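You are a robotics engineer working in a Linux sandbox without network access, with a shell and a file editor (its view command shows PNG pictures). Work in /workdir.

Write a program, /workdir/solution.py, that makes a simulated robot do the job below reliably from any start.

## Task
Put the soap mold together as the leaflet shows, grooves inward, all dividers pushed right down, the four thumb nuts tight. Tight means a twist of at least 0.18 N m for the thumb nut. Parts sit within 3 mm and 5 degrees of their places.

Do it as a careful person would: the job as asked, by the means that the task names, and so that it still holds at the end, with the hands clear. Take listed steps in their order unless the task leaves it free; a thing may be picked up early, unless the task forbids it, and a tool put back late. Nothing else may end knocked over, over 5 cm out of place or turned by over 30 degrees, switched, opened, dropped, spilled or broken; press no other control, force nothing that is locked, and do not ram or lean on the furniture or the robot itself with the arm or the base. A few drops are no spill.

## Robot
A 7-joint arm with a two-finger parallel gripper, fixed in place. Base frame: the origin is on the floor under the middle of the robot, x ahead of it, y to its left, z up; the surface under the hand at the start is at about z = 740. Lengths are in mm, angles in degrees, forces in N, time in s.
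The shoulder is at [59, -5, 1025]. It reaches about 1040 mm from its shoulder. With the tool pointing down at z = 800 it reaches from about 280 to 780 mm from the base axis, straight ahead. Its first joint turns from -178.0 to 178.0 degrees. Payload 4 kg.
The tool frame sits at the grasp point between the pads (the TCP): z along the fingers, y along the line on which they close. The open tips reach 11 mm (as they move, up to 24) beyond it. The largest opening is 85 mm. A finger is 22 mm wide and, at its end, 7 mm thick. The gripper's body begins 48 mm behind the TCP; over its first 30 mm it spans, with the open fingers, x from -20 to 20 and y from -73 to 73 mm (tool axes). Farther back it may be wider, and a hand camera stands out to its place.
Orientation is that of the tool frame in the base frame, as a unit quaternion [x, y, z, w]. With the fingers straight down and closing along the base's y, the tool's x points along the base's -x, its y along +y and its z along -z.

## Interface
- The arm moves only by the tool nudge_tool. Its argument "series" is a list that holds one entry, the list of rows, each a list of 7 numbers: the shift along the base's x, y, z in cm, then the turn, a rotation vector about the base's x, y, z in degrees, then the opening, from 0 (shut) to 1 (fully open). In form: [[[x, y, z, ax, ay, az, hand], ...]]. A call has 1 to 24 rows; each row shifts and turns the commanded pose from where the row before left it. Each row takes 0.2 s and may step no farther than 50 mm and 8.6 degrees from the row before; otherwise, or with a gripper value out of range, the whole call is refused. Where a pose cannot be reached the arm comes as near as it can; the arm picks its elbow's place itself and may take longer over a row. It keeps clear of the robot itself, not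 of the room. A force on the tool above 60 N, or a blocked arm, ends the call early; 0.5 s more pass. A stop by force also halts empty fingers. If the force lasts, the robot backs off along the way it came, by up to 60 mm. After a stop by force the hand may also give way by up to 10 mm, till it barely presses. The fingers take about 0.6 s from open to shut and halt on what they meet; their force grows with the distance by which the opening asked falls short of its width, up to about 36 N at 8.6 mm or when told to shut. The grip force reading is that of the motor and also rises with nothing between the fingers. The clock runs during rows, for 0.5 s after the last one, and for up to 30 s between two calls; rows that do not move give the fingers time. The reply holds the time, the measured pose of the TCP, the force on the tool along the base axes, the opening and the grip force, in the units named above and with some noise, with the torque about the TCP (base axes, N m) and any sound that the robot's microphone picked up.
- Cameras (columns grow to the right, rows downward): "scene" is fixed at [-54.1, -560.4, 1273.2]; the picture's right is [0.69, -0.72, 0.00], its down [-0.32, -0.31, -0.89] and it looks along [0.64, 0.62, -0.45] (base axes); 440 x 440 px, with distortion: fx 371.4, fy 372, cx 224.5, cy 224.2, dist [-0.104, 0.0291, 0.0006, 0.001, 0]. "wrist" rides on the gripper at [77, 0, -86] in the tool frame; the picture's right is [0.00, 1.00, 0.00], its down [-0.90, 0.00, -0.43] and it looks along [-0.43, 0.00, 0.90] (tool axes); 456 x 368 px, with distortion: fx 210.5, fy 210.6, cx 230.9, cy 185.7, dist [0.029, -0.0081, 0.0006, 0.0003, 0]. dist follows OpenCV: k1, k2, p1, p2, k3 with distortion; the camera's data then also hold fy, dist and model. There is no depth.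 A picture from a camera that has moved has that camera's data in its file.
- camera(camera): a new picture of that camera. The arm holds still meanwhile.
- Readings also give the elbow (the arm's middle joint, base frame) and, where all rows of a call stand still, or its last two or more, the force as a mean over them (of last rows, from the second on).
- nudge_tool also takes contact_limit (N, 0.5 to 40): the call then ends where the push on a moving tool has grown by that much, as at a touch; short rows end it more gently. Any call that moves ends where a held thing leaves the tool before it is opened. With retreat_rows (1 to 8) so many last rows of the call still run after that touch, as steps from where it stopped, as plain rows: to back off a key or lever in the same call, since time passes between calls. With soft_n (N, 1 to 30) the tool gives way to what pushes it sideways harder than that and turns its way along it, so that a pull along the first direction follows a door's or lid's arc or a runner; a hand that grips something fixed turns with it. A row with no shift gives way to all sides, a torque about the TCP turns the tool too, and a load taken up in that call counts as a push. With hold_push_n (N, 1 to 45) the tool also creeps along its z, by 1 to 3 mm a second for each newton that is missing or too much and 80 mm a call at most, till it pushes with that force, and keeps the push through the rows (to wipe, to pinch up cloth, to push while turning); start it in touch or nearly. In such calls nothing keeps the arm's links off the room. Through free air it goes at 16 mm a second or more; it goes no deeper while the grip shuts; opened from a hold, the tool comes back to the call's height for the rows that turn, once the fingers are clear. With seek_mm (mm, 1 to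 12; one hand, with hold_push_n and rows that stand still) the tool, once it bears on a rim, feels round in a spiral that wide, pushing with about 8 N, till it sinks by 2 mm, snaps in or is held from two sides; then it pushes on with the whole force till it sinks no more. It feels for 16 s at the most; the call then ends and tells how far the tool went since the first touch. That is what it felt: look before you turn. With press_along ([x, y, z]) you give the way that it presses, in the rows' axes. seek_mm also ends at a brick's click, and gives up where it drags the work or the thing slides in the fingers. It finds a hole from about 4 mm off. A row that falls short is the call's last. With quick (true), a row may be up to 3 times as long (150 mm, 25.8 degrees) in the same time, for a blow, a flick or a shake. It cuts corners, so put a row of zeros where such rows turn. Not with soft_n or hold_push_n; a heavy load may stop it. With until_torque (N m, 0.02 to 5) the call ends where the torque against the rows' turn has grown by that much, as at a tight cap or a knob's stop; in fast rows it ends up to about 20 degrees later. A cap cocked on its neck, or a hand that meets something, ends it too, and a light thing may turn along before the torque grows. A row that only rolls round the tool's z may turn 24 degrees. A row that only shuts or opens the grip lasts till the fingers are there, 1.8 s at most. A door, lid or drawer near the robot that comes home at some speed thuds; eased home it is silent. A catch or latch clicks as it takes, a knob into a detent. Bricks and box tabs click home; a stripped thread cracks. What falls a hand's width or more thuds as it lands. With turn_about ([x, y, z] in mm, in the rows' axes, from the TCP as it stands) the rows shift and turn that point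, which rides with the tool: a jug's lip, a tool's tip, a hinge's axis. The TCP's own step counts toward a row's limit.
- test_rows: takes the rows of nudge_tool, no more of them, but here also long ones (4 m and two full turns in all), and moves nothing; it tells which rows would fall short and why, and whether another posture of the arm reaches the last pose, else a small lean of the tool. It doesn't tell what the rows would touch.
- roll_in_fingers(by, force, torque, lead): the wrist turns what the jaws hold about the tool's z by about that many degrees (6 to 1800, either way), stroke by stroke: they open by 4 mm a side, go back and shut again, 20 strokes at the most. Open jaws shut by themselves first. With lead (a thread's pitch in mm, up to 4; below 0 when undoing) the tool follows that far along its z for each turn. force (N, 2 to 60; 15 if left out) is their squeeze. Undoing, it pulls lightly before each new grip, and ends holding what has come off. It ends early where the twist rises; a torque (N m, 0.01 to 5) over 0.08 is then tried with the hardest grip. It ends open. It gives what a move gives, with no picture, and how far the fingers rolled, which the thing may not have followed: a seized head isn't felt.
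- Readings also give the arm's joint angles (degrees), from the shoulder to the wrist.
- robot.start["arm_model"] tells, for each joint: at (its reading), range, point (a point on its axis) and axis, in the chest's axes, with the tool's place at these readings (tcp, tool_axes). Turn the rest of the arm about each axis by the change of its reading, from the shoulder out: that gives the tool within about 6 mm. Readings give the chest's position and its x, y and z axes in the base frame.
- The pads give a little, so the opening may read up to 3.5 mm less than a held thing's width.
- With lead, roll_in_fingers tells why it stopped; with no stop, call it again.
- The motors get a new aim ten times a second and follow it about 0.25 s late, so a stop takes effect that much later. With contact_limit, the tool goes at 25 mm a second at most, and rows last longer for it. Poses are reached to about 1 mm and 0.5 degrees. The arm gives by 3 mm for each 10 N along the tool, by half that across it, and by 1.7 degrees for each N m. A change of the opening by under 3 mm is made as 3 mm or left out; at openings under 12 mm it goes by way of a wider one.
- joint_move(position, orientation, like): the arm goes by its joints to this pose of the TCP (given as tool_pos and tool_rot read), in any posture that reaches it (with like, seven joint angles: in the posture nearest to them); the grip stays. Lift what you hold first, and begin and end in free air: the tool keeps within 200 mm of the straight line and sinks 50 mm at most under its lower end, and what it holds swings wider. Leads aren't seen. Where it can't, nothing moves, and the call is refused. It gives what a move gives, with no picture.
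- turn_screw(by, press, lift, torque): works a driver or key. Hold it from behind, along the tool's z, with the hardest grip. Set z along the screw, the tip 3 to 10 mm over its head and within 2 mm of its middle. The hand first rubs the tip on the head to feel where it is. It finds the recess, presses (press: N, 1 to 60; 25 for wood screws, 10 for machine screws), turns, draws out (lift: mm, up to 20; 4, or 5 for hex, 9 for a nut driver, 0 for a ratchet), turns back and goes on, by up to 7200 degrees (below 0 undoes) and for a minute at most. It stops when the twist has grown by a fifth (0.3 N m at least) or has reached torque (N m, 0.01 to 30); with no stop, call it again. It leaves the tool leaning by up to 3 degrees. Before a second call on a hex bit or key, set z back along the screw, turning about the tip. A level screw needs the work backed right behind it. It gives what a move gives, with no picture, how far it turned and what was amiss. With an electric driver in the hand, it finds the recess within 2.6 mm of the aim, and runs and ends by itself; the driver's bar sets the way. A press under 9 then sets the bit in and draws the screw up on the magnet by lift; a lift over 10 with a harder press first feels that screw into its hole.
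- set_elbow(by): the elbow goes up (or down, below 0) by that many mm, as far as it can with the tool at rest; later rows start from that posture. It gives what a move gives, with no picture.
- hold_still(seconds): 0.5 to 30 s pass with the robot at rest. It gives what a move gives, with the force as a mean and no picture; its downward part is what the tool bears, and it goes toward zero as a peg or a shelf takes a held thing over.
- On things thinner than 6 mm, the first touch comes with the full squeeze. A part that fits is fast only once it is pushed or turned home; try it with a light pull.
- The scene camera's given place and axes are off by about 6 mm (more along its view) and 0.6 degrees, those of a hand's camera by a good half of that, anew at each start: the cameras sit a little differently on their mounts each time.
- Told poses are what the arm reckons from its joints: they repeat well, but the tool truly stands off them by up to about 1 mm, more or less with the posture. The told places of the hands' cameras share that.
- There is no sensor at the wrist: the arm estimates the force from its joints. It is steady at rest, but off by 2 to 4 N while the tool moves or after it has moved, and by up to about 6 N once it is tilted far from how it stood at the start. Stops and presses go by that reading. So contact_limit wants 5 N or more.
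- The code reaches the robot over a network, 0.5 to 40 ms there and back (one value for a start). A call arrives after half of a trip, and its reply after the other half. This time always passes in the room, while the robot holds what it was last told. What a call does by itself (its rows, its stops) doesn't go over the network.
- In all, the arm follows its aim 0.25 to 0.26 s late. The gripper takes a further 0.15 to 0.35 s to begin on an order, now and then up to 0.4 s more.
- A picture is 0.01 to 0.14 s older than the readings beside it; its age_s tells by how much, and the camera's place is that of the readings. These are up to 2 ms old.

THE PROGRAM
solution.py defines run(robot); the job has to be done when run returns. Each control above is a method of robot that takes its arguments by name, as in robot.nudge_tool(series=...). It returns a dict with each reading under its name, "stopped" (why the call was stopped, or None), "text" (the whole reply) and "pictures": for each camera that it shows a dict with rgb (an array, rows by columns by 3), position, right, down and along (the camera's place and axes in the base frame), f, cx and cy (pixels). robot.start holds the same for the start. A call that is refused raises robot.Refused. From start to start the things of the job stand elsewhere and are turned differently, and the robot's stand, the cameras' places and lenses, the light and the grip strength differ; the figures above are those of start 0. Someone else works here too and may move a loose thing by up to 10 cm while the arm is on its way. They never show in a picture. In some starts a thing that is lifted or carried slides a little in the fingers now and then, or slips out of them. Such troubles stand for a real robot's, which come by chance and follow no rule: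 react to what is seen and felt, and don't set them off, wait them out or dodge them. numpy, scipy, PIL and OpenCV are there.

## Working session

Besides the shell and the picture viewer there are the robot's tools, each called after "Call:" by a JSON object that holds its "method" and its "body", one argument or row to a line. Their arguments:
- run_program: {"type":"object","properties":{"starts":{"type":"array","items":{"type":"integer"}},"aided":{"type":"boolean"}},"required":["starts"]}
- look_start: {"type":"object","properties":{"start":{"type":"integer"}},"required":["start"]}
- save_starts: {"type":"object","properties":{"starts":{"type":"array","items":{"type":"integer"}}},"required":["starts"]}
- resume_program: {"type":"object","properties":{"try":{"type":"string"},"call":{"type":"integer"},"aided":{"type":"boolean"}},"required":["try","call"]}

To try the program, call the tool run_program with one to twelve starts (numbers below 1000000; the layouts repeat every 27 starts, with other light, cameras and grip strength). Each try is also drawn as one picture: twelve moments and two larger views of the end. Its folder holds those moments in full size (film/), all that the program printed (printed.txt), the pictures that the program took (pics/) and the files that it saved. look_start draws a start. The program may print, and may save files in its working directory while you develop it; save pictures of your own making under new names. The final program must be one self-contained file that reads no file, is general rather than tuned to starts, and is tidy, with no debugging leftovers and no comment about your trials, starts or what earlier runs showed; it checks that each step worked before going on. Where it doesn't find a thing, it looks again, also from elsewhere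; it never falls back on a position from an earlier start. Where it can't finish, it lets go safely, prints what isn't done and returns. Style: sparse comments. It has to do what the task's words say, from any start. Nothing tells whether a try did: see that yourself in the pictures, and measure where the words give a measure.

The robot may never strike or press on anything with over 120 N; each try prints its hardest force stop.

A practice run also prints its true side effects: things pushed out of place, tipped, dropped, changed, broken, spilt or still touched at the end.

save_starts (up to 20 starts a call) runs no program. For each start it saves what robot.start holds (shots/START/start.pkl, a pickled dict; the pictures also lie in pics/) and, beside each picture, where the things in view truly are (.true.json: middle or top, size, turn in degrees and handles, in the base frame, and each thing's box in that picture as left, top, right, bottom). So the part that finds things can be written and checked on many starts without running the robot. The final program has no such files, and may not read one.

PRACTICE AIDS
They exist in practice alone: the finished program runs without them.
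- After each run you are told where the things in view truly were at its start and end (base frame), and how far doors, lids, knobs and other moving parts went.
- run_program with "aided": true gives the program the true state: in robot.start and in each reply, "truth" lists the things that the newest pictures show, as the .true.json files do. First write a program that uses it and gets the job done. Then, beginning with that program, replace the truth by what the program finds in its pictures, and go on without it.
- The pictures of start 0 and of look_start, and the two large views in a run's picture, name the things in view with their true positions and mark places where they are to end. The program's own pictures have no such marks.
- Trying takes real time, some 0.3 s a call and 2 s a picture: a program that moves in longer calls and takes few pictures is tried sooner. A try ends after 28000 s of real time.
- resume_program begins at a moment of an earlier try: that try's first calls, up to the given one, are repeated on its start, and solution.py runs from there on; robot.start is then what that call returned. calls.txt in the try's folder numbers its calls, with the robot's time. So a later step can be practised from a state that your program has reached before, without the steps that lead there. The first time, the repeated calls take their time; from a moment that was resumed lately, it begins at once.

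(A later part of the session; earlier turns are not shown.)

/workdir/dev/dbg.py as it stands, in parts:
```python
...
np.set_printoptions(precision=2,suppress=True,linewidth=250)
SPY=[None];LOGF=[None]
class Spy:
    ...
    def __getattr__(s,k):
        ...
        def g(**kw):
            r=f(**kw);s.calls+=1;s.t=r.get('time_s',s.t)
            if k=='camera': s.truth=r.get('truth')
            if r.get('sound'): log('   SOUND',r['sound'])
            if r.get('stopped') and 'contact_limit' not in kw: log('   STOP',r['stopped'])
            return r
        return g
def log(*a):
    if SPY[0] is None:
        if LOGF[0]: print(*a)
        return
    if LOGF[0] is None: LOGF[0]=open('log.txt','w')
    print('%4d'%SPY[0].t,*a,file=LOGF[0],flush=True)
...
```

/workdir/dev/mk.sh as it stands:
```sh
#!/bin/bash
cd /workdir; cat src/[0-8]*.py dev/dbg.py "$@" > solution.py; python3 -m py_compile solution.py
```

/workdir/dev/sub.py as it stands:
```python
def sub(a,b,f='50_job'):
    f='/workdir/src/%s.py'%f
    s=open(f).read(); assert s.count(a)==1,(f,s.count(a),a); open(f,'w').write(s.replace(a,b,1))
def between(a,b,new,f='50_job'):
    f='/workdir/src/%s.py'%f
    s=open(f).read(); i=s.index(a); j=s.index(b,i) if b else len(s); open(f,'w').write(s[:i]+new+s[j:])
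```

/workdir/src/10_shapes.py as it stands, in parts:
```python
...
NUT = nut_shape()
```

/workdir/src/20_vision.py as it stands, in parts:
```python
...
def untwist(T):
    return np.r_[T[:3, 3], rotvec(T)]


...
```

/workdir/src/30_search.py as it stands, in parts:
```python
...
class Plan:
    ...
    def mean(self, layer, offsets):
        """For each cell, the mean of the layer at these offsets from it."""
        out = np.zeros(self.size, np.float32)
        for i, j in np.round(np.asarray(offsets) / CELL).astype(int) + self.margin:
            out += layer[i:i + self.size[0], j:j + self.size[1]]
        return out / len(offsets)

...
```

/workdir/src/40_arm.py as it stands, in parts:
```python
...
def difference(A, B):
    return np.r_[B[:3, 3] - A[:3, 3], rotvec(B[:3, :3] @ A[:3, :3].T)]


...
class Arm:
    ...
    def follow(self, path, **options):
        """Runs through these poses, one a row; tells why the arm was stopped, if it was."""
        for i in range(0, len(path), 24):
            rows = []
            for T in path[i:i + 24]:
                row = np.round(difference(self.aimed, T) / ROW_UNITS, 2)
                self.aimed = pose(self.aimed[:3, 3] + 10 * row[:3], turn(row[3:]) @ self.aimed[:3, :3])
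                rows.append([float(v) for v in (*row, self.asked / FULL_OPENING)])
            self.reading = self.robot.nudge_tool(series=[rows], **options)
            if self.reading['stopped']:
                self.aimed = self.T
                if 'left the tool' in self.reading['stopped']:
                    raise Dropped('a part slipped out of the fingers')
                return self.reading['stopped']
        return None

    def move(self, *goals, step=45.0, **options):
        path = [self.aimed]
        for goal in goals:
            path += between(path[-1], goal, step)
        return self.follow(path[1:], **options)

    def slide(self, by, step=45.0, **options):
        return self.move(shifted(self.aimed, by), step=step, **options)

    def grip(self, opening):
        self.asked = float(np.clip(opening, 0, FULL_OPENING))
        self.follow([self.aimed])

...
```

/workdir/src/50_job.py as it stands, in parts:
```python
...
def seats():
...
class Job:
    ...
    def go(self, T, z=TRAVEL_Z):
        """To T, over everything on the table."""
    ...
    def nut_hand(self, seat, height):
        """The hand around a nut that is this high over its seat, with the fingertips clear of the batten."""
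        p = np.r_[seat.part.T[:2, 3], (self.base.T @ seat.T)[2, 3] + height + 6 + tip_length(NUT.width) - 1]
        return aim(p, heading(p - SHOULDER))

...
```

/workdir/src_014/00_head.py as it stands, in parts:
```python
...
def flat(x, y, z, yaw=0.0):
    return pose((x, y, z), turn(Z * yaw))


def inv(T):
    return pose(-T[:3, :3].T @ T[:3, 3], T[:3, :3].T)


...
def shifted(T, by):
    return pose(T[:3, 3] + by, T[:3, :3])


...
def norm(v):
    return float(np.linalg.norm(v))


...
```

```bash
cd /workdir && for s in 10 14 22 1; do echo "--- $s"; grep -E "probe" runs/016_start$s/log.txt | awk '{printf "%s/%s/", $4,$6; match($0,/\[.*\]/); n=split(substr($0,RSTART+1,RLENGTH-2),a," "); printf "%s  ", a[3]} END{print ""}';  grep -E "^ *[0-9]+ " runs/016_start$s/log.txt | grep -vE "cand|view |loose|above|found|probe|time_s|STOP" | cut -c1-150 | grep -A70 "=== nut 1"; done
```

```text
--- 10
0.60/0.11/0.17  1.20/0.23/0.42  1.80/0.80/0.46  2.40/1.49/0.41  3.00/2.29/0.37  3.60/2.52/0.35  4.20/3.44/0.49  4.80/4.01/0.45  5.40/4.82/0.33  6.00/5.16/0.37  6.60/5.73/0.38  7.20/6.53/0.37  7.80/7.11/0.35  8.40/7.57/0.35  9.00/8.15/0.41  9.60/8.72/0.32  -0.60/-0.58/-0.11  -1.20/-1.17/-0.13  -1.80/-1.89/-0.17  -2.40/-2.58/-0.12  -3.00/-3.06/-0.1  -3.60/-3.75/-0.12  -4.20/-4.34/-0.15  -4.80/-4.95/-0.16  -5.40/-5.53/-0.1  -6.00/-6.11/-0.06  -6.60/-6.73/-0.04  -7.20/-7.31/-0.04  -7.80/-7.89/-0.04  -8.40/-8.62/-0.03  -9.00/-9.20/0.  -9.60/-9.20/0.  
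 390 === nut 1
 397   near nut [531.6 136.2 749. ] yaw -0.00 rp [ 0. -0.] sup 0.93/90 | true d [1.6 0.2 0.5] yaw -54 tilt 0
 397   level nut [531.3 136.3 749. ] yaw -0.00 rp [ 0. -0.] sup 0.98/90 | true d [1.3 0.3 0.5] yaw -54 tilt 0 0.3
 406   gripped [535.3 136.  778.5] err [ 0.13 -0.23 -0.13] [-0.16 -0.23 -0.2 ] F [0.2, 1.9, 1.4] [-0.32, -0.09, 0.19] w 27.5 22.9 
 417   laid down [510.  134.6 772.1] err [ 0.13 -0.82 -0.07] [ 0.   -0.13 -0.26] F [-2.6, 0.9, 1.1] [-0.09, -0.11, -0.06] w 27.5 22.4 stopped in row 8
 427   near nut [538.1 132.7 762.6] yaw -0.45 rp [-127.2    0.5] sup 0.83/91 | true d [1.6 0.8 0.6] yaw -90 tilt 90
 427   level nut [538.1 132.6 762.6] yaw -0.60 rp [-127.5    0. ] sup 0.86/85 | true d [1.6 0.7 0.6] yaw -90 tilt 90 2
 435   gripped [528.8 133.7 777.7] err [-0.2   0.63 -0.38] [ 0.22 -0.17  0.15] F [-0.7, 0.7, 1.5] [-0.14, -0.1, 0.01] w 25.6 22.4 
 444   laid down [527.7 136.2 771.9] err [ 0.56  1.08 -0.27] [-0.   -0.13 -0.  ] F [-1.0, -0.3, 0.6] [0.18, 0.11, -0.02] w 25.6 23.1 stopped in row 8:
 454   near nut [534.8 136.2 764.2] yaw 180.00 rp [-180.   -0.] sup 0.79/125 | true d [0.8 0.1 0.7] yaw -103 tilt 180
 454   level nut [534.6 136.1 764.2] yaw -180.00 rp [180.  -0.] sup 0.82/125 | true d [0.6 0.1 0.7] yaw -103 tilt 180 0.2
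 457   near nut [534.7 135.5 764.1] yaw -180.00 rp [-180.    0.] sup 0.73/130 | true d [ 0.7 -0.5  0.6] yaw -103 tilt 180
 457   level nut [534.4 135.8 764.1] yaw -180.00 rp [180.   0.] sup 0.82/131 | true d [ 0.4 -0.2  0.6] yaw -103 tilt 180 0.2
 468   gripped [538.  135.8 775.6] err [-0.38  0.11  1.25] [ 0.27 -0.07 -0.14] F [1.3, 2.7, 3.5] [-0.24, 0.13, 0.1] w 27.2 22.6 
 469   lay nut 97.06299714168647 125.00000000000001
 478   laid down [515.8 123.2 772.3] err [-0.76 -0.74  0.13] [ 0.03 -0.07  0.01] F [-2.1, -0.4, 1.7] [-0.08, -0.03, -0.27] w 27.2 22.5 stopped in row 
 488   near nut [523.4 131.  762.7] yaw 41.15 rp [ 3.1 89.9] sup 0.94/128 | true d [1.3 0.5 0.7] yaw -52 tilt 90
 488   level nut [523.4 131.  762.6] yaw 40.18 rp [ 2.3 89.9] sup 0.95/128 | true d [1.4 0.5 0.7] yaw -52 tilt 90 2
 497   gripped [534.4 139.5 780.2] err [ 0.65  0.21 -0.15] [-0.13  0.22 -0.14] F [1.6, 1.6, 1.8] [-0.3, 0.18, -0.05] w 25.9 22.8 
 498   lay nut 19.62003443435982 125.00000000000001
 506   laid down [519.6 126.4 772.5] err [-0.05  0.04  0.33] [ 0.03  0.09 -0.1 ] F [-0.6, 0.8, 1.0] [-0.03, 0.03, -0.19] w 25.9 23.1 stopped in row 8:
 516   near nut [529.1 134.3 749.1] yaw -0.00 rp [-0.  0.] sup 0.99/92 | true d [1.1 1.3 0.6] yaw -29 tilt 0
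 516   level nut [529.3 134.4 749.1] yaw -0.00 rp [-0.  0.] sup 0.99/92 | true d [1.3 1.4 0.6] yaw -29 tilt 0 0.3
 525   gripped [529.6 134.  774.2] err [ 0.58  0.28 -0.5 ] [0.01 0.34 0.11] F [0.1, -0.5, -0.3] [-0.03, 0.05, 0.04] w 26.9 23.1 
 530    true {'name': 'thumb nut', 'centre': [658.0, 240.0, 801.0], 'size': [28.0, 28.0, 15.0], 'yaw': -5.0, 'tilt': 1, 'foot_top_z': [793.0, 808.0]} 
 530   stayed mold [705.3 109.7 749.1] yaw -91.93 rp [ 0. -0.] sup 0.80/66 | true d [1.3 0.7 0.1] yaw -92 tilt 0 moved [ 0.23 -0.09 -0.01  0.   -0.   
 534    settle [-1.2   0.01  0.21 -0.25  0.27  0.06] slid -0.7 F [-0.1 -0.1  9. ]
 539     feel nut [0 0] level 10.9 F [-0.6  2.1  0.6]
 541     thread level 5.8 F [-0.8 -0.3  6. ]
 590   roll 720 720.0 None [617.  242.1 850.6] -179.64161983850576
 649   roll 720 720.0 None [616.9 241.9 853.3] 179.54432263948206
 709   roll 720 720.0 None [615.8 242.5 850.6] 178.81111625326105
 731   roll 720 2.0 the twist at the wrist rose to the torque asked for [615.9 242.7 849.2] -6.73232395376067
 731   screwed -0.1 True
 732 ok True
--- 14
0.60/0.11/0.2  1.20/0.47/0.35  1.80/0.70/0.38  2.40/1.50/0.4  3.00/1.85/0.49  3.60/2.43/0.45  4.20/3.00/0.4  4.80/3.69/0.42  5.40/4.39/0.49  6.00/5.07/0.5  6.60/5.77/0.33  7.20/6.01/0.33  7.80/6.94/0.25  8.40/7.16/0.2  9.00/8.09/0.2  9.60/8.78/0.24  
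 369 === nut 1
 375   near nut [421.4 -48.8 749.1] yaw -0.00 rp [ 0. -0.] sup 0.98/82 | true d [0.4 0.2 0.6] yaw -160 tilt 0
 375   level nut [421.5 -48.8 749. ] yaw -0.00 rp [ 0. -0.] sup 0.99/82 | true d [0.5 0.2 0.5] yaw -160 tilt 0 0.3
 384   gripped [426.1 -49.8 778.6] err [ 0.38 -0.48  0.21] [-0.21  0.13  0.06] F [-2.8, -0.3, -2.7] [-0.03, -0.16, 0.12] w 26.0 27.6 
 392   laid down [410.9 -52.7 884.1] err [  6.76   1.36 111.93] [ 0.05 25.34 -0.1 ] F [0.1, -0.4, -1.7] [-0.06, 0.08, 0.14] w 26.0 28.2 
 402   near nut [406.3 -61.4 762.4] yaw -46.04 rp [ 2.2 90. ] sup 0.08/94 | true d [-73.8 -27.1   1.4] yaw 176 tilt 44
 407   near nut [337.8 -30.3 740. ] yaw 0.00 rp [0. 0.] sup 0.30/93 | true d [-74.2 -65.3  -8.5] yaw -82 tilt 0
 410   near nut [330.3 -22.7 753.4] yaw -142.58 rp [123.9   7.9] sup 0.55/87 | true d [-76.4 -52.4  -2.7] yaw -82 tilt 0
 414   near nut [322.6 -15.5 755. ] yaw 180.00 rp [-180.   -0.] sup 0.24/137 | true d [-89.4 -50.5  -8.5] yaw -82 tilt 0
 414 TROUBLE the nut is not where it was
--- 22
0.60/0.46/0.12  1.20/0.80/0.25  1.80/1.03/0.57  2.40/1.14/0.59  3.00/1.83/0.75  3.60/2.41/0.68  4.20/3.21/0.61  4.80/3.78/0.58  5.40/4.59/0.62  6.00/4.82/0.61  6.60/5.63/0.41  7.20/6.43/0.51  7.80/6.77/0.35  8.40/7.69/0.3  9.00/8.03/0.48  9.60/8.84/0.4  
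 387 === nut 1
 392   near nut [440.5  12.3 749. ] yaw 0.00 rp [0. 0.] sup 0.98/82 | true d [0.5 0.3 0.5] yaw -89 tilt 0
 392   level nut [440.5  12.3 749. ] yaw 0.00 rp [ 0. -0.] sup 0.97/82 | true d [0.5 0.3 0.5] yaw -89 tilt 0 0.3
 401   gripped [444.6  12.4 778.9] err [0.18 0.43 0.64] [ 0.04  0.13 -0.36] F [1.9, -0.3, -0.3] [0.11, 0.33, 0.18] w 28.0 44.2 
 409   laid down [430.7   7.5 897.7] err [  8.32   1.96 125.53] [ 0.16 21.03 -0.05] F [-0.5, 0.4, 1.8] [0.13, -0.07, -0.05] w 28.0 43.8 
 417   near nut [457.6   9.7 750.2] yaw -0.83 rp [ 3.3 19.7] sup 0.78/94 | true d [-0.9  1.2  1.3] yaw -52 tilt 0
 417   level nut [458.3   9.4 749.9] yaw -0.99 rp [ 1.9 16.3] sup 0.76/94 | true d [-0.6  1.1  1.1] yaw -52 tilt 0 3
 425   gripped [468.9  10.4 903.2] err [  8.53   1.65 129.56] [ 0.12 20.92 -0.02] F [1.3, 0.0, -0.9] [0.1, 0.17, -0.06] w 0.0 36.2 
 425 TROUBLE the fingers missed the nut
--- 1
0.60/0.00/0.17  1.20/0.34/0.3  1.80/1.14/0.38  2.40/1.84/0.49  3.00/1.95/0.47  3.60/2.41/0.61  4.20/2.64/0.66  4.80/3.32/0.62  5.40/4.24/0.66  6.00/5.05/0.51  6.60/5.40/0.64  7.20/6.21/0.61  7.80/6.66/0.56  8.40/7.36/0.51  9.00/7.93/0.47  9.60/8.74/0.59  -0.60/-0.11/-0.21  -1.20/-0.72/-0.24  -1.80/-1.31/-0.25  -2.40/-2.03/-0.24  -3.00/-2.50/-0.24  -3.60/-3.20/-0.23  -4.20/-3.70/-0.21  -4.80/-4.28/-0.24  -5.40/-4.90/-0.2  -6.00/-5.48/-0.21  -6.60/-6.09/-0.19  -7.20/-6.67/-0.17  -7.80/-7.40/-0.19  -8.40/-7.90/-0.18  -9.00/-8.52/-0.13  -9.60/-9.25/-0.09  
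 341 === nut 1
 347   near nut [368.2  39.4 749.2] yaw 0.00 rp [-0. -0.] sup 0.98/91 | true d [0.2 0.4 0.7] yaw -115 tilt 0
 347   level nut [368.1  39.4 749.1] yaw 0.00 rp [-0. -0.] sup 0.98/91 | true d [0.1 0.4 0.6] yaw -115 tilt 0 0.3
 354   gripped [368.   38.6 774.6] err [-0.28 -0.3  -0.15] [-0.11  0.23 -0.34] F [1.5, 1.4, 0.8] [-0.35, 0.08, 0.2] w 25.9 41.8 
 359    true {'name': 'thumb nut', 'centre': [499.0, 225.0, 801.0], 'size': [28.0, 28.0, 15.0], 'yaw': -84.0, 'tilt': 1, 'foot_top_z': [793.0, 809.0]}
 359   stayed mold [550.4  94.9 748.8] yaw -90.32 rp [-0. -0.] sup 0.82/94 | true d [ 1.4 -1.1 -0.2] yaw -90 tilt 0 moved [ 1.44  0.44 -0.03 -0.   -0.
 363    settle [-0.15  0.45 -0.05 -0.2  -0.07  0.02] slid -0.1 F [-1.9 -0.4 12.1]
 369     feel nut [0 0] level 10.9 F [ 2.   1.4 -1.9]
 370     thread level 5.6 F [0.8 0.9 7.5]
 419   roll 720 720.0 None [454.8 222.5 851.3] -179.25184650962393
 478   roll 720 720.0 None [455.2 222.7 852.6] -179.79625344179422
 538   roll 720 720.0 None [454.6 223.3 849.8] -179.92380177889106
 559   roll 720 1.0 the twist at the wrist rose to the torque asked for [454.7 223.7 849.5] -1.692704011800572
 559   screwed -0.1 True
 560 ok True
```

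```bash
cd /workdir && python3 - <<'EOF'
exec(open('/workdir/dev/sub.py').read())
sub("""                return self.reading['stopped']
        return None
""","""                return self.reading['stopped']
            lag = difference(self.T, self.aimed)
            if norm(lag[:3]) > 3 + norm(self.force) or norm(lag[3:]) > 1.5 + 0.1 * norm(self.force):
                log('   SHORT', lag, self.reading['text'][-200:])  #DBG
                self.aimed = self.T
                return 'the arm fell short'
        return None
""",'40_arm')
s=open('/workdir/dev/dbg.py').read()
s=s.replace("            return r\n","""            for l in r.get('text','').split('\\n'):
                if l.split(':')[0] not in KNOWN: log('   TEXT',l)
            return r
""").replace("SPY=[None]","KNOWN={'time_s','tool_pos','tool_rot','contact_force','mean force','ft_torque','grip_width','gripper_force','joint angles','elbow','chest position','chest axes','fingers rolled','strokes','stopped','sound',''}\nSPY=[None]")
open('/workdir/dev/dbg.py','w').write(s)
EOF
cat > dev/e8.py <<'EOF'

def probe(job, seat):
    arm=job.arm
    arm.asked = NUT.width + 14
    T = job.nut_hand(seat, 0)
    job.go(shifted(T, Z * 25), 890); arm.move(T, step=8, contact_limit=10)
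    def tq():
        v=[]
        for _ in range(2): arm.follow([arm.aimed]*2); v.append(arm.reading['ft_torque'][2])
        return np.mean(v)
    log('   probe open', tq()); arm.grip(0); log('   probe shut', tq())
    T0=arm.T; A0=arm.aimed
    for step in [-1]*4+[-2]*14+[2]*13+[1]*10:
        arm.follow([arm.aimed@flat(0,0,0,step)])
        t=tq()
        log('   probe', 'cmd %.2f'%untwist(inv(A0)@arm.aimed)[5], 'act %.2f'%untwist(inv(T0)@arm.T)[5], '%.2f'%t)
    arm.grip(NUT.width+14); log('   probe open', tq()); arm.slide(Z*40)

_assemble=Job.assemble
def assemble(self):
    _assemble(self)
    probe(self,self.seats[-4])
Job.assemble=assemble
EOF
dev/mk.sh dev/e8.py; cp -r src src_017
```

```text
(no output)
```

Call:
{"method": "run_program", "body": {
  "starts": [2,4,7,13,14,16,18,19,20,21],
  "aided": true
}}

```text
start 2: the program ran to its end; ended at 1930 s after 849 calls; force stops 0; side effects: none; picture: runs/017_start2/film.png
truly, at the start (base frame, mm): mold base middle [696.0, 92.0, 793.0], turned 91.0 degrees; grooved side middle [624.0, 299.0, 771.0], turned 180.0 degrees; mold end middle [625.0, 409.0, 771.0], turned 180.0 degrees; long divider middle [621.0, -101.0, 771.0], turned 0.0 degrees; clamp batten middle [695.0, 522.0, 754.0], turned -84.0 degrees; grooved side middle [624.0, 354.0, 771.0], turned 0.0 degrees; mold end middle [625.0, 454.0, 771.0], turned 0.0 degrees; long divider middle [621.0, -139.0, 771.0], turned 0.0 degrees; clamp batten middle [689.0, -306.0, 754.0], turned -93.0 degrees; cross divider middle [621.0, -177.0, 771.0], turned 0.0 degrees; cross divider middle [621.0, -215.0, 771.0], turned 0.0 degrees; cross divider middle [620.0, -253.0, 771.0], turned 0.0 degrees; thumb nut middle [481.0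, 246.0, 756.0], turned -127.0 degrees; thumb nut middle [471.0, 140.0, 756.0], turned -63.0 degrees; thumb nut middle [437.0, 84.0, 747.0], turned 28.0 degrees; thumb nut middle [497.0, -5.0, 756.0], turned -90.0 degrees
truly, at the end (base frame, mm): mold base middle [637.0, 88.0, 793.0], turned 92.0 degrees; grooved side middle [544.0, 84.0, 789.0], turned -88.0 degrees; mold end middle [632.0, 202.0, 789.0], turned -178.0 degrees; long divider middle [664.0, 87.0, 789.0], turned 92.0 degrees; clamp batten middle [632.0, 216.0, 817.0], turned -88.0 degrees; grooved side middle [730.0, 91.0, 789.0], turned 92.0 degrees; mold end middle [640.0, -28.0, 789.0], turned 2.0 degrees; long divider middle [608.0, 85.0, 789.0], turned 92.0 degrees; clamp batten middle [641.0, -42.0, 817.0], turned -88.0 degrees; cross divider middle [636.0, 87.0, 789.0], turned 2.0 degrees; cross divider middle [634.0, 142.0, 789.0], turned 2.0 degrees; cross divider middle [638.0, 30.0, 789.0], turned 2.0 degrees; thumb nut middle [541.0, 214.0, 829.0], turned -135.0 degrees; thumb nut middle [725.0, 220.0, 829.0], turned -70.0 degrees; thumb nut middle [549.0, -44.0, 829.0], turned -18.0 degrees; thumb nut middle [733.0, -38.0, 829.0], turned -125.0 degrees
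Done. cpu 52

start 4: the program ran to its end; ended at 2028 s after 941 calls; force stops 0; side effects: none; picture: runs/017_start4/film.png
truly, at the start (base frame, mm): mold base middle [551.0, 180.0, 793.0], turned 95.0 degrees; grooved side middle [515.0, 396.0, 771.0], turned -180.0 degrees; mold end middle [515.0, 506.0, 771.0], turned -180.0 degrees; long divider middle [515.0, -4.0, 771.0], turned 0.0 degrees; clamp batten middle [505.0, 666.0, 745.0], turned 89.0 degrees; grooved side middle [515.0, 451.0, 771.0], turned 0.0 degrees; mold end middle [515.0, 551.0, 771.0], turned 0.0 degrees; long divider middle [515.0, -42.0, 771.0], turned 0.0 degrees; clamp batten middle [549.0, -284.0, 745.0], turned 87.0 degrees; cross divider middle [515.0, -80.0, 771.0], turned 0.0 degrees; cross divider middle [515.0, -118.0, 771.0], turned 0.0 degrees; cross divider middle [515.0, -156.0, 771.0], turned 0.0 degrees; thumb nut middle [401.0, 331.0, 756.0], turned 29.0 degrees; thumb nut middle [390.0, 231.0, 756.0], turned -90.0 degrees; thumb nut middle [338.0, 161.0, 752.0], turned 173.0 degrees; thumb nut middle [374.0, 111.0, 756.0], turned 88.0 degrees
truly, at the end (base frame, mm): mold base middle [553.0, 181.0, 793.0], turned 95.0 degrees; grooved side middle [460.0, 174.0, 789.0], turned -85.0 degrees; mold end middle [543.0, 295.0, 789.0], turned -176.0 degrees; long divider middle [579.0, 183.0, 789.0], turned 95.0 degrees; clamp batten middle [543.0, 310.0, 817.0], turned 95.0 degrees; grooved side middle [645.0, 188.0, 789.0], turned 95.0 degrees; mold end middle [561.0, 66.0, 789.0], turned 4.0 degrees; long divider middle [524.0, 179.0, 789.0], turned 95.0 degrees; clamp batten middle [563.0, 51.0, 817.0], turned 95.0 degrees; cross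 divider middle [552.0, 180.0, 789.0], turned 4.0 degrees; cross divider middle [547.0, 236.0, 789.0], turned 4.0 degrees; cross divider middle [556.0, 125.0, 789.0], turned 4.0 degrees; thumb nut middle [451.0, 302.0, 829.0], turned 24.0 degrees; thumb nut middle [634.0, 317.0, 829.0], turned -89.0 degrees; thumb nut middle [471.0, 45.0, 829.0], turned 112.0 degrees; thumb nut middle [655.0, 60.0, 829.0], turned 67.0 degrees
Done. cpu 56

start 7: the program ran to its end; ended at 2073 s after 950 calls; force stops 1, the hardest at 60 N; side effects: none; picture: runs/017_start7/film.png
truly, at the start (base frame, mm): mold base middle [650.0, 196.0, 793.0], turned -90.0 degrees; grooved side middle [615.0, 396.0, 771.0], turned 180.0 degrees; mold end middle [615.0, 506.0, 771.0], turned 180.0 degrees; long divider middle [615.0, -4.0, 771.0], turned 0.0 degrees; clamp batten middle [602.0, 668.0, 751.0], turned 60.0 degrees; grooved side middle [615.0, 451.0, 771.0], turned 0.0 degrees; mold end middle [615.0, 551.0, 771.0], turned 0.0 degrees; long divider middle [615.0, -42.0, 771.0], turned 0.0 degrees; clamp batten middle [710.0, -300.0, 745.0], turned -86.0 degrees; cross divider middle [615.0, -80.0, 771.0], turned 0.0 degrees; cross divider middle [615.0, -118.0, 771.0], turned 0.0 degrees; cross divider middle [615.0, -156.0, 771.0], turned 0.0 degrees; thumb nut middle [435.0, 363.0, 750.0], turned 173.0 degrees; thumb nut middle [490.0, 231.0, 756.0], turned -90.0 degrees; thumb nut middle [516.0, 172.0, 756.0], turned -145.0 degrees; thumb nut middle [506.0, 111.0, 756.0], turned -3.0 degrees
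truly, at the end (base frame, mm): mold base middle [590.0, 194.0, 793.0], turned -90.0 degrees; grooved side middle [497.0, 193.0, 789.0], turned -90.0 degrees; mold end middle [588.0, 308.0, 789.0], turned -180.0 degrees; long divider middle [616.0, 193.0, 789.0], turned 90.0 degrees; clamp batten middle [589.0, 324.0, 817.0], turned 90.0 degrees; grooved side middle [681.0, 193.0, 789.0], turned 90.0 degrees; mold end middle [588.0, 77.0, 789.0], turned 0.0 degrees; long divider middle [560.0, 193.0, 789.0], turned 90.0 degrees; clamp batten middle [590.0, 65.0, 817.0], turned -90.0 degrees; cross divider middle [588.0, 193.0, 789.0], turned 0.0 degrees; cross divider middle [588.0, 248.0, 789.0], turned 0.0 degrees; cross divider middle [588.0, 137.0, 789.0], turned 0.0 degrees; thumb nut middle [498.0, 323.0, 829.0], turned -146.0 degrees; thumb nut middle [682.0, 323.0, 829.0], turned -89.0 degrees; thumb nut middle [498.0, 65.0, 829.0], turned -168.0 degrees; thumb nut middle [682.0, 65.0, 829.0], turned -25.0 degrees
Done. cpu 62

start 13: the program ran to its end; ended at 1903 s after 844 calls; force stops 0; side effects: none; picture: runs/017_start13/film.png
truly, at the start (base frame, mm): mold base middle [622.0, 56.0, 793.0], turned 90.0 degrees; grooved side middle [565.0, 246.0, 771.0], turned 180.0 degrees; mold end middle [565.0, 356.0, 771.0], turned 180.0 degrees; long divider middle [565.0, -154.0, 771.0], turned 0.0 degrees; clamp batten middle [565.0, 458.0, 754.0], turned -90.0 degrees; grooved side middle [565.0, 301.0, 771.0], turned 0.0 degrees; mold end middle [565.0, 401.0, 771.0], turned 0.0 degrees; long divider middle [565.0, -192.0, 771.0], turned 0.0 degrees; clamp batten middle [480.0, -402.0, 753.0], turned 54.0 degrees;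 cross divider middle [565.0, -230.0, 771.0], turned 0.0 degrees; cross divider middle [565.0, -268.0, 771.0], turned 0.0 degrees; cross divider middle [565.0, -306.0, 771.0], turned 0.0 degrees; thumb nut middle [388.0, 176.0, 752.0], turned 97.0 degrees; thumb nut middle [396.0, 88.0, 756.0], turned 74.0 degrees; thumb nut middle [473.0, 1.0, 756.0], turned 89.0 degrees; thumb nut middle [385.0, -36.0, 749.0], turned -15.0 degrees
truly, at the end (base frame, mm): mold base middle [605.0, 56.0, 793.0], turned 90.0 degrees; grooved side middle [512.0, 57.0, 789.0], turned -90.0 degrees; mold end middle [605.0, 171.0, 789.0], turned 180.0 degrees; long divider middle [632.0, 56.0, 789.0], turned 90.0 degrees; clamp batten middle [605.0, 186.0, 817.0], turned -90.0 degrees; grooved side middle [698.0, 55.0, 789.0], turned 90.0 degrees; mold end middle [603.0, -59.0, 789.0], turned 0.0 degrees; long divider middle [576.0, 56.0, 789.0], turned 90.0 degrees; clamp batten middle [604.0, -74.0, 817.0], turned 90.0 degrees; cross divider middle [604.0, 56.0, 789.0], turned -1.0 degrees; cross divider middle [604.0, 113.0, 789.0], turned -1.0 degrees; cross divider middle [603.0, 1.0, 789.0], turned 0.0 degrees; thumb nut middle [513.0, 186.0, 829.0], turned 133.0 degrees; thumb nut middle [697.0, 185.0, 829.0], turned 68.0 degrees; thumb nut middle [696.0, -73.0, 829.0], turned 56.0 degrees; thumb nut middle [512.0, -72.0, 829.0], turned -54.0 degrees
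Done. cpu 56

start 14: the program ran to its end; ended at 915 s after 518 calls; force stops 0; side effects: none; picture: runs/017_start14/film.png
truly, at the start (base frame, mm): mold base middle [600.0, 46.0, 793.0], turned -90.0 degrees; grooved side middle [537.0, 512.0, 762.0], turned 3.0 degrees; mold end middle [565.0, 356.0, 771.0], turned 180.0 degrees; long divider middle [565.0, -154.0, 771.0], turned 0.0 degrees; clamp batten middle [565.0, 458.0, 754.0], turned -90.0 degrees; grooved side middle [565.0, 301.0, 771.0], turned 0.0 degrees; mold end middle [565.0, 401.0, 771.0], turned 0.0 degrees; long divider middle [565.0, -192.0, 771.0], turned 0.0 degrees; clamp batten middle [628.0, -446.0, 745.0], turned -101.0 degrees; cross divider middle [565.0, -230.0, 771.0], turned 0.0 degrees; cross divider middle [565.0, -268.0, 771.0], turned 0.0 degrees; cross divider middle [565.0, -306.0, 771.0], turned 0.0 degrees; thumb nut middle [462.0, 248.0, 756.0], turned -157.0 degrees; thumb nut middle [380.0, 116.0, 753.0], turned -80.0 degrees; thumb nut middle [412.0, 35.0, 756.0], turned -82.0 degrees; thumb nut middle [421.0, -49.0, 756.0], turned -160.0 degrees
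truly, at the end (base frame, mm): mold base middle [600.0, 46.0, 793.0], turned -90.0 degrees; grooved side middle [693.0, 45.0, 789.0], turned 90.0 degrees; mold end middle [598.0, 160.0, 789.0], turned -180.0 degrees; long divider middle [626.0, 44.0, 789.0], turned 90.0 degrees; clamp batten middle [600.0, 176.0, 817.0], turned -90.0 degrees; grooved side middle [507.0, 44.0, 789.0], turned -90.0 degrees; mold end middle [599.0, -71.0, 789.0], turned 0.0 degrees; long divider middle [570.0, 44.0, 789.0], turned 90.0 degrees; clamp batten middle [601.0, -83.0, 817.0], turned -90.0 degrees; cross divider middle [598.0, 44.0, 789.0], turned 0.0 degrees; cross divider middle [598.0, 100.0, 789.0], turned 0.0 degrees; cross divider middle [598.0, -13.0, 789.0], turned 0.0 degrees; thumb nut middle [507.0, 174.0, 829.0], turned -155.0 degrees; thumb nut middle [380.0, 116.0, 753.0], turned -80.0 degrees; thumb nut middle [412.0, 35.0, 756.0], turned -82.0 degrees; thumb nut middle [421.0, -49.0, 756.0], turned -160.0 degrees
Not done: the arm was stopped on its way. 12 cpu 32

start 16: the program ran to its end; ended at 2051 s after 964 calls; force stops 0; side effects: none; picture: runs/017_start16/film.png
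truly, at the start (base frame, mm): mold base middle [700.0, 96.0, 793.0], turned -90.0 degrees; grooved side middle [665.0, 296.0, 771.0], turned -180.0 degrees; mold end middle [665.0, 406.0, 771.0], turned -180.0 degrees; long divider middle [665.0, -104.0, 771.0], turned 0.0 degrees; grooved side middle [665.0, 351.0, 771.0], turned 0.0 degrees; mold end middle [665.0, 451.0, 771.0], turned 0.0 degrees; long divider middle [665.0, -142.0, 771.0], turned 0.0 degrees; clamp batten middle [721.0, -381.0, 752.0], turned -14.0 degrees; cross divider middle [665.0, -180.0, 771.0], turned 0.0 degrees; cross divider middle [665.0, -218.0, 771.0], turned 0.0 degrees; cross divider middle [665.0, -256.0, 771.0], turned 0.0 degrees; thumb nut middle [570.0, 250.0, 756.0], turned -170.0 degrees; thumb nut middle [567.0, 167.0, 756.0], turned -168.0 degrees; thumb nut middle [553.0, 49.0, 756.0], turned -8.0 degrees; thumb nut middle [485.0, -24.0, 750.0], turned -123.0 degrees; stock room door lever middle [597.0, -608.0, 1021.0], turned to -0.0 degrees (shut 0.0, open 40.0)
truly, at the end (base frame, mm): mold base middle [633.0, 97.0, 793.0], turned -89.0 degrees; grooved side middle [540.0, 98.0, 789.0], turned -89.0 degrees; mold end middle [630.0, 212.0, 789.0], turned -180.0 degrees; long divider middle [659.0, 98.0, 789.0], turned 91.0 degrees; clamp batten middle [631.0, 227.0, 817.0], turned 91.0 degrees; grooved side middle [725.0, 98.0, 789.0], turned 90.0 degrees; mold end middle [632.0, -17.0, 789.0], turned 0.0 degrees; long divider middle [603.0, 98.0, 789.0], turned 91.0 degrees; clamp batten middle [633.0, -31.0, 817.0], turned 91.0 degrees; cross divider middle [631.0, 98.0, 789.0], turned 1.0 degrees; cross divider middle [631.0, 154.0, 789.0], turned 0.0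 degrees; cross divider middle [632.0, 42.0, 789.0], turned 0.0 degrees; thumb nut middle [542.0, -32.0, 829.0], turned 138.0 degrees; thumb nut middle [540.0, 226.0, 829.0], turned -136.0 degrees; thumb nut middle [724.0, 227.0, 829.0], turned -9.0 degrees; thumb nut middle [726.0, -31.0, 829.0], turned -124.0 degrees
truly, parts that move: stock room door lever turns from 0 (shut) to 40 (open) degrees: -0 at the start, -0 to -0 on the way, -0 at the end
Done. cpu 63

start 18: the program ran to its end; ended at 1945 s after 878 calls; force stops 0; side effects: none; picture: runs/017_start18/film.png
truly, at the start (base frame, mm): mold base middle [618.0, 122.0, 793.0], turned 89.0 degrees; grooved side middle [565.0, 346.0, 771.0], turned 180.0 degrees; mold end middle [565.0, 456.0, 771.0], turned 180.0 degrees; long divider middle [565.0, -54.0, 771.0], turned 0.0 degrees; grooved side middle [565.0, 401.0, 771.0], turned 0.0 degrees; mold end middle [565.0, 501.0, 771.0], turned 0.0 degrees; long divider middle [565.0, -92.0, 771.0], turned 0.0 degrees; clamp batten middle [568.0, -327.0, 751.0], turned -53.0 degrees; cross divider middle [565.0, -130.0, 771.0], turned 0.0 degrees; cross divider middle [565.0, -168.0, 771.0], turned 0.0 degrees; cross divider middle [565.0, -206.0, 771.0], turned 0.0 degrees; thumb nut middle [385.0, 203.0, 750.0], turned -152.0 degrees; thumb nut middle [409.0, 154.0, 756.0], turned -177.0 degrees; thumb nut middle [424.0, 87.0, 756.0], turned -143.0 degrees; thumb nut middle [432.0, 30.0, 756.0], turned 110.0 degrees; mold board middle [565.0, 146.0, 751.0], turned -90.0 degrees
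truly, at the end (base frame, mm): mold base middle [605.0, 121.0, 793.0], turned 88.0 degrees; grooved side middle [512.0, 125.0, 789.0], turned -92.0 degrees; mold end middle [608.0, 235.0, 789.0], turned 177.0 degrees; long divider middle [631.0, 120.0, 789.0], turned 88.0 degrees; clamp batten middle [611.0, 251.0, 817.0], turned 88.0 degrees; grooved side middle [698.0, 116.0, 789.0], turned 88.0 degrees; mold end middle [598.0, 5.0, 789.0], turned -3.0 degrees; long divider middle [575.0, 122.0, 789.0], turned 88.0 degrees; clamp batten middle [599.0, -7.0, 817.0], turned -92.0 degrees; cross divider middle [601.0, 65.0, 789.0], turned -3.0 degrees; cross divider middle [603.0, 121.0, 789.0], turned -3.0 degrees; cross divider middle [605.0, 177.0, 789.0], turned -3.0 degrees; thumb nut middle [518.0, 254.0, 829.0], turned -162.0 degrees; thumb nut middle [702.0, 246.0, 829.0], turned 176.0 degrees; thumb nut middle [507.0, -4.0, 829.0], turned -170.0 degrees; thumb nut middle [691.0, -11.0, 829.0], turned 85.0 degrees
truly, parts that move: stock room door lever turns from 0 (shut) to 40 (open) degrees: -0 at the start, -0 to -0 on the way, -0 at the end
Done. cpu 59

start 19: the program ran to its end; ended at 1917 s after 840 calls; force stops 0; side effects: none; picture: runs/017_start19/film.png
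truly, at the start (base frame, mm): mold base middle [600.0, 96.0, 793.0], turned -90.0 degrees; grooved side middle [565.0, 296.0, 771.0], turned 180.0 degrees; mold end middle [565.0, 406.0, 771.0], turned 180.0 degrees; long divider middle [565.0, -104.0, 771.0], turned 0.0 degrees; clamp batten middle [592.0, 530.0, 754.0], turned -87.0 degrees; grooved side middle [565.0, 351.0, 771.0], turned 0.0 degrees; mold end middle [565.0, 451.0, 771.0], turned 0.0 degrees; long divider middle [565.0, -142.0, 771.0], turned 0.0 degrees; clamp batten middle [555.0, -402.0, 750.0], turned 131.0 degrees; cross divider middle [565.0, -180.0, 771.0], turned 0.0 degrees; cross divider middle [565.0, -218.0, 771.0], turned 0.0 degrees; cross divider middle [565.0, -256.0, 771.0], turned 0.0 degrees; thumb nut middle [385.0, 277.0, 749.0], turned -158.0 degrees; thumb nut middle [386.0, 126.0, 752.0], turned -42.0 degrees; thumb nut middle [466.0, 109.0, 756.0], turned 165.0 degrees; thumb nut middle [419.0, -18.0, 756.0], turned 81.0 degrees
truly, at the end (base frame, mm): mold base middle [600.0, 98.0, 793.0], turned -91.0 degrees; grooved side middle [507.0, 100.0, 789.0], turned -91.0 degrees; mold end middle [599.0, 213.0, 789.0], turned 179.0 degrees; long divider middle [626.0, 98.0, 789.0], turned 89.0 degrees; clamp batten middle [601.0, 228.0, 817.0], turned -91.0 degrees; grooved side middle [693.0, 96.0, 789.0], turned 89.0 degrees; mold end middle [596.0, -19.0, 789.0], turned -3.0 degrees; long divider middle [570.0, 99.0, 789.0], turned 89.0 degrees; clamp batten middle [597.0, -30.0, 817.0], turned 89.0 degrees; cross divider middle [598.0, 98.0, 789.0], turned 0.0 degrees; cross divider middle [599.0, 154.0, 789.0], turned 0.0 degrees; cross divider middle [597.0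, 42.0, 789.0], turned 0.0 degrees; thumb nut middle [693.0, 226.0, 829.0], turned -158.0 degrees; thumb nut middle [506.0, -30.0, 829.0], turned -1.0 degrees; thumb nut middle [509.0, 228.0, 829.0], turned 145.0 degrees; thumb nut middle [690.0, -32.0, 829.0], turned 51.0 degrees
Done. cpu 54

start 20: the program ran to its end; ended at 2057 s after 941 calls; force stops 0; side effects: none; picture: runs/017_start20/film.png
truly, at the start (base frame, mm): mold base middle [700.0, 146.0, 793.0], turned -90.0 degrees; grooved side middle [665.0, 346.0, 771.0], turned 180.0 degrees; mold end middle [665.0, 456.0, 771.0], turned 180.0 degrees; long divider middle [665.0, -54.0, 771.0], turned 0.0 degrees; clamp batten middle [724.0, 619.0, 752.0], turned 147.0 degrees; grooved side middle [665.0, 401.0, 771.0], turned 0.0 degrees; mold end middle [665.0, 501.0, 771.0], turned 0.0 degrees; long divider middle [665.0, -92.0, 771.0], turned 0.0 degrees; clamp batten middle [608.0, -322.0, 752.0], turned 148.0 degrees; cross divider middle [665.0, -130.0, 771.0], turned 0.0 degrees; cross divider middle [665.0, -168.0, 771.0], turned 0.0 degrees; cross divider middle [665.0, -206.0, 771.0], turned 0.0 degrees; thumb nut middle [540.0, 251.0, 756.0], turned -90.0 degrees; thumb nut middle [524.0, 207.0, 756.0], turned 106.0 degrees; thumb nut middle [483.0, 152.0, 749.0], turned -12.0 degrees; thumb nut middle [498.0, 76.0, 756.0], turned -153.0 degrees
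truly, at the end (base frame, mm): mold base middle [614.0, 146.0, 793.0], turned -90.0 degrees; grooved side middle [521.0, 145.0, 789.0], turned -90.0 degrees; mold end middle [614.0, 260.0, 789.0], turned -179.0 degrees; long divider middle [644.0, 146.0, 789.0], turned 90.0 degrees; clamp batten middle [614.0, 276.0, 817.0], turned 90.0 degrees; grooved side middle [707.0, 147.0, 789.0], turned 90.0 degrees; mold end middle [616.0, 31.0, 789.0], turned 1.0 degrees; long divider middle [588.0, 145.0, 789.0], turned 90.0 degrees; clamp batten middle [614.0, 16.0, 817.0], turned 90.0 degrees; cross divider middle [615.0, 145.0, 789.0], turned 1.0 degrees; cross divider middle [616.0, 90.0, 789.0], turned 1.0 degrees; cross divider middle [615.0, 201.0, 789.0], turned 1.0 degrees; thumb nut middle [705.0, 276.0, 829.0], turned -134.0 degrees; thumb nut middle [707.0, 18.0, 829.0], turned 73.0 degrees; thumb nut middle [521.0, 275.0, 829.0], turned 8.0 degrees; thumb nut middle [523.0, 17.0, 829.0], turned -166.0 degrees
Done. cpu 58

start 21: the program ran to its end; ended at 2052 s after 932 calls; force stops 0; side effects: none; picture: runs/017_start21/film.png
truly, at the start (base frame, mm): mold base middle [644.0, 93.0, 793.0], turned -90.0 degrees; grooved side middle [566.0, 299.0, 771.0], turned 6.0 degrees; mold end middle [610.0, 403.0, 771.0], turned 180.0 degrees; long divider middle [608.0, -107.0, 771.0], turned 0.0 degrees; clamp batten middle [651.0, 508.0, 754.0], turned -78.0 degrees; grooved side middle [610.0, 348.0, 771.0], turned 0.0 degrees; mold end middle [610.0, 448.0, 771.0], turned 0.0 degrees; long divider middle [608.0, -145.0, 771.0], turned 0.0 degrees; clamp batten middle [524.0, -324.0, 754.0], turned -108.0 degrees; cross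 divider middle [608.0, -183.0, 771.0], turned 0.0 degrees; cross divider middle [608.0, -221.0, 771.0], turned 0.0 degrees; cross divider middle [607.0, -259.0, 771.0], turned 0.0 degrees; thumb nut middle [457.0, 219.0, 756.0], turned 117.0 degrees; thumb nut middle [485.0, 169.0, 756.0], turned -31.0 degrees; thumb nut middle [445.0, 81.0, 756.0], turned -79.0 degrees; thumb nut middle [504.0, 58.0, 756.0], turned 176.0 degrees
truly, at the end (base frame, mm): mold base middle [634.0, 96.0, 793.0], turned -89.0 degrees; grooved side middle [541.0, 94.0, 789.0], turned -89.0 degrees; mold end middle [631.0, 211.0, 789.0], turned -178.0 degrees; long divider middle [662.0, 97.0, 789.0], turned 92.0 degrees; clamp batten middle [630.0, 226.0, 817.0], turned -89.0 degrees; grooved side middle [727.0, 100.0, 789.0], turned 91.0 degrees; mold end middle [638.0, -18.0, 789.0], turned 2.0 degrees; long divider middle [606.0, 96.0, 789.0], turned 92.0 degrees; clamp batten middle [637.0, -33.0, 817.0], turned -89.0 degrees; cross divider middle [634.0, 97.0, 789.0], turned 2.0 degrees; cross divider middle [633.0, 153.0, 789.0], turned 2.0 degrees; cross divider middle [636.0, 41.0, 789.0], turned 2.0 degrees; thumb nut middle [723.0, 228.0, 829.0], turned 113.0 degrees; thumb nut middle [539.0, 223.0, 829.0], turned -42.0 degrees; thumb nut middle [545.0, -35.0, 829.0], turned -118.0 degrees; thumb nut middle [729.0, -30.0, 829.0], turned 152.0 degrees
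truly, parts that move: stock room door lever turns from 0 (shut) to 40 (open) degrees: -0 at the start, -0 to -0 on the way, -0 at the end
Done. cpu 58
```

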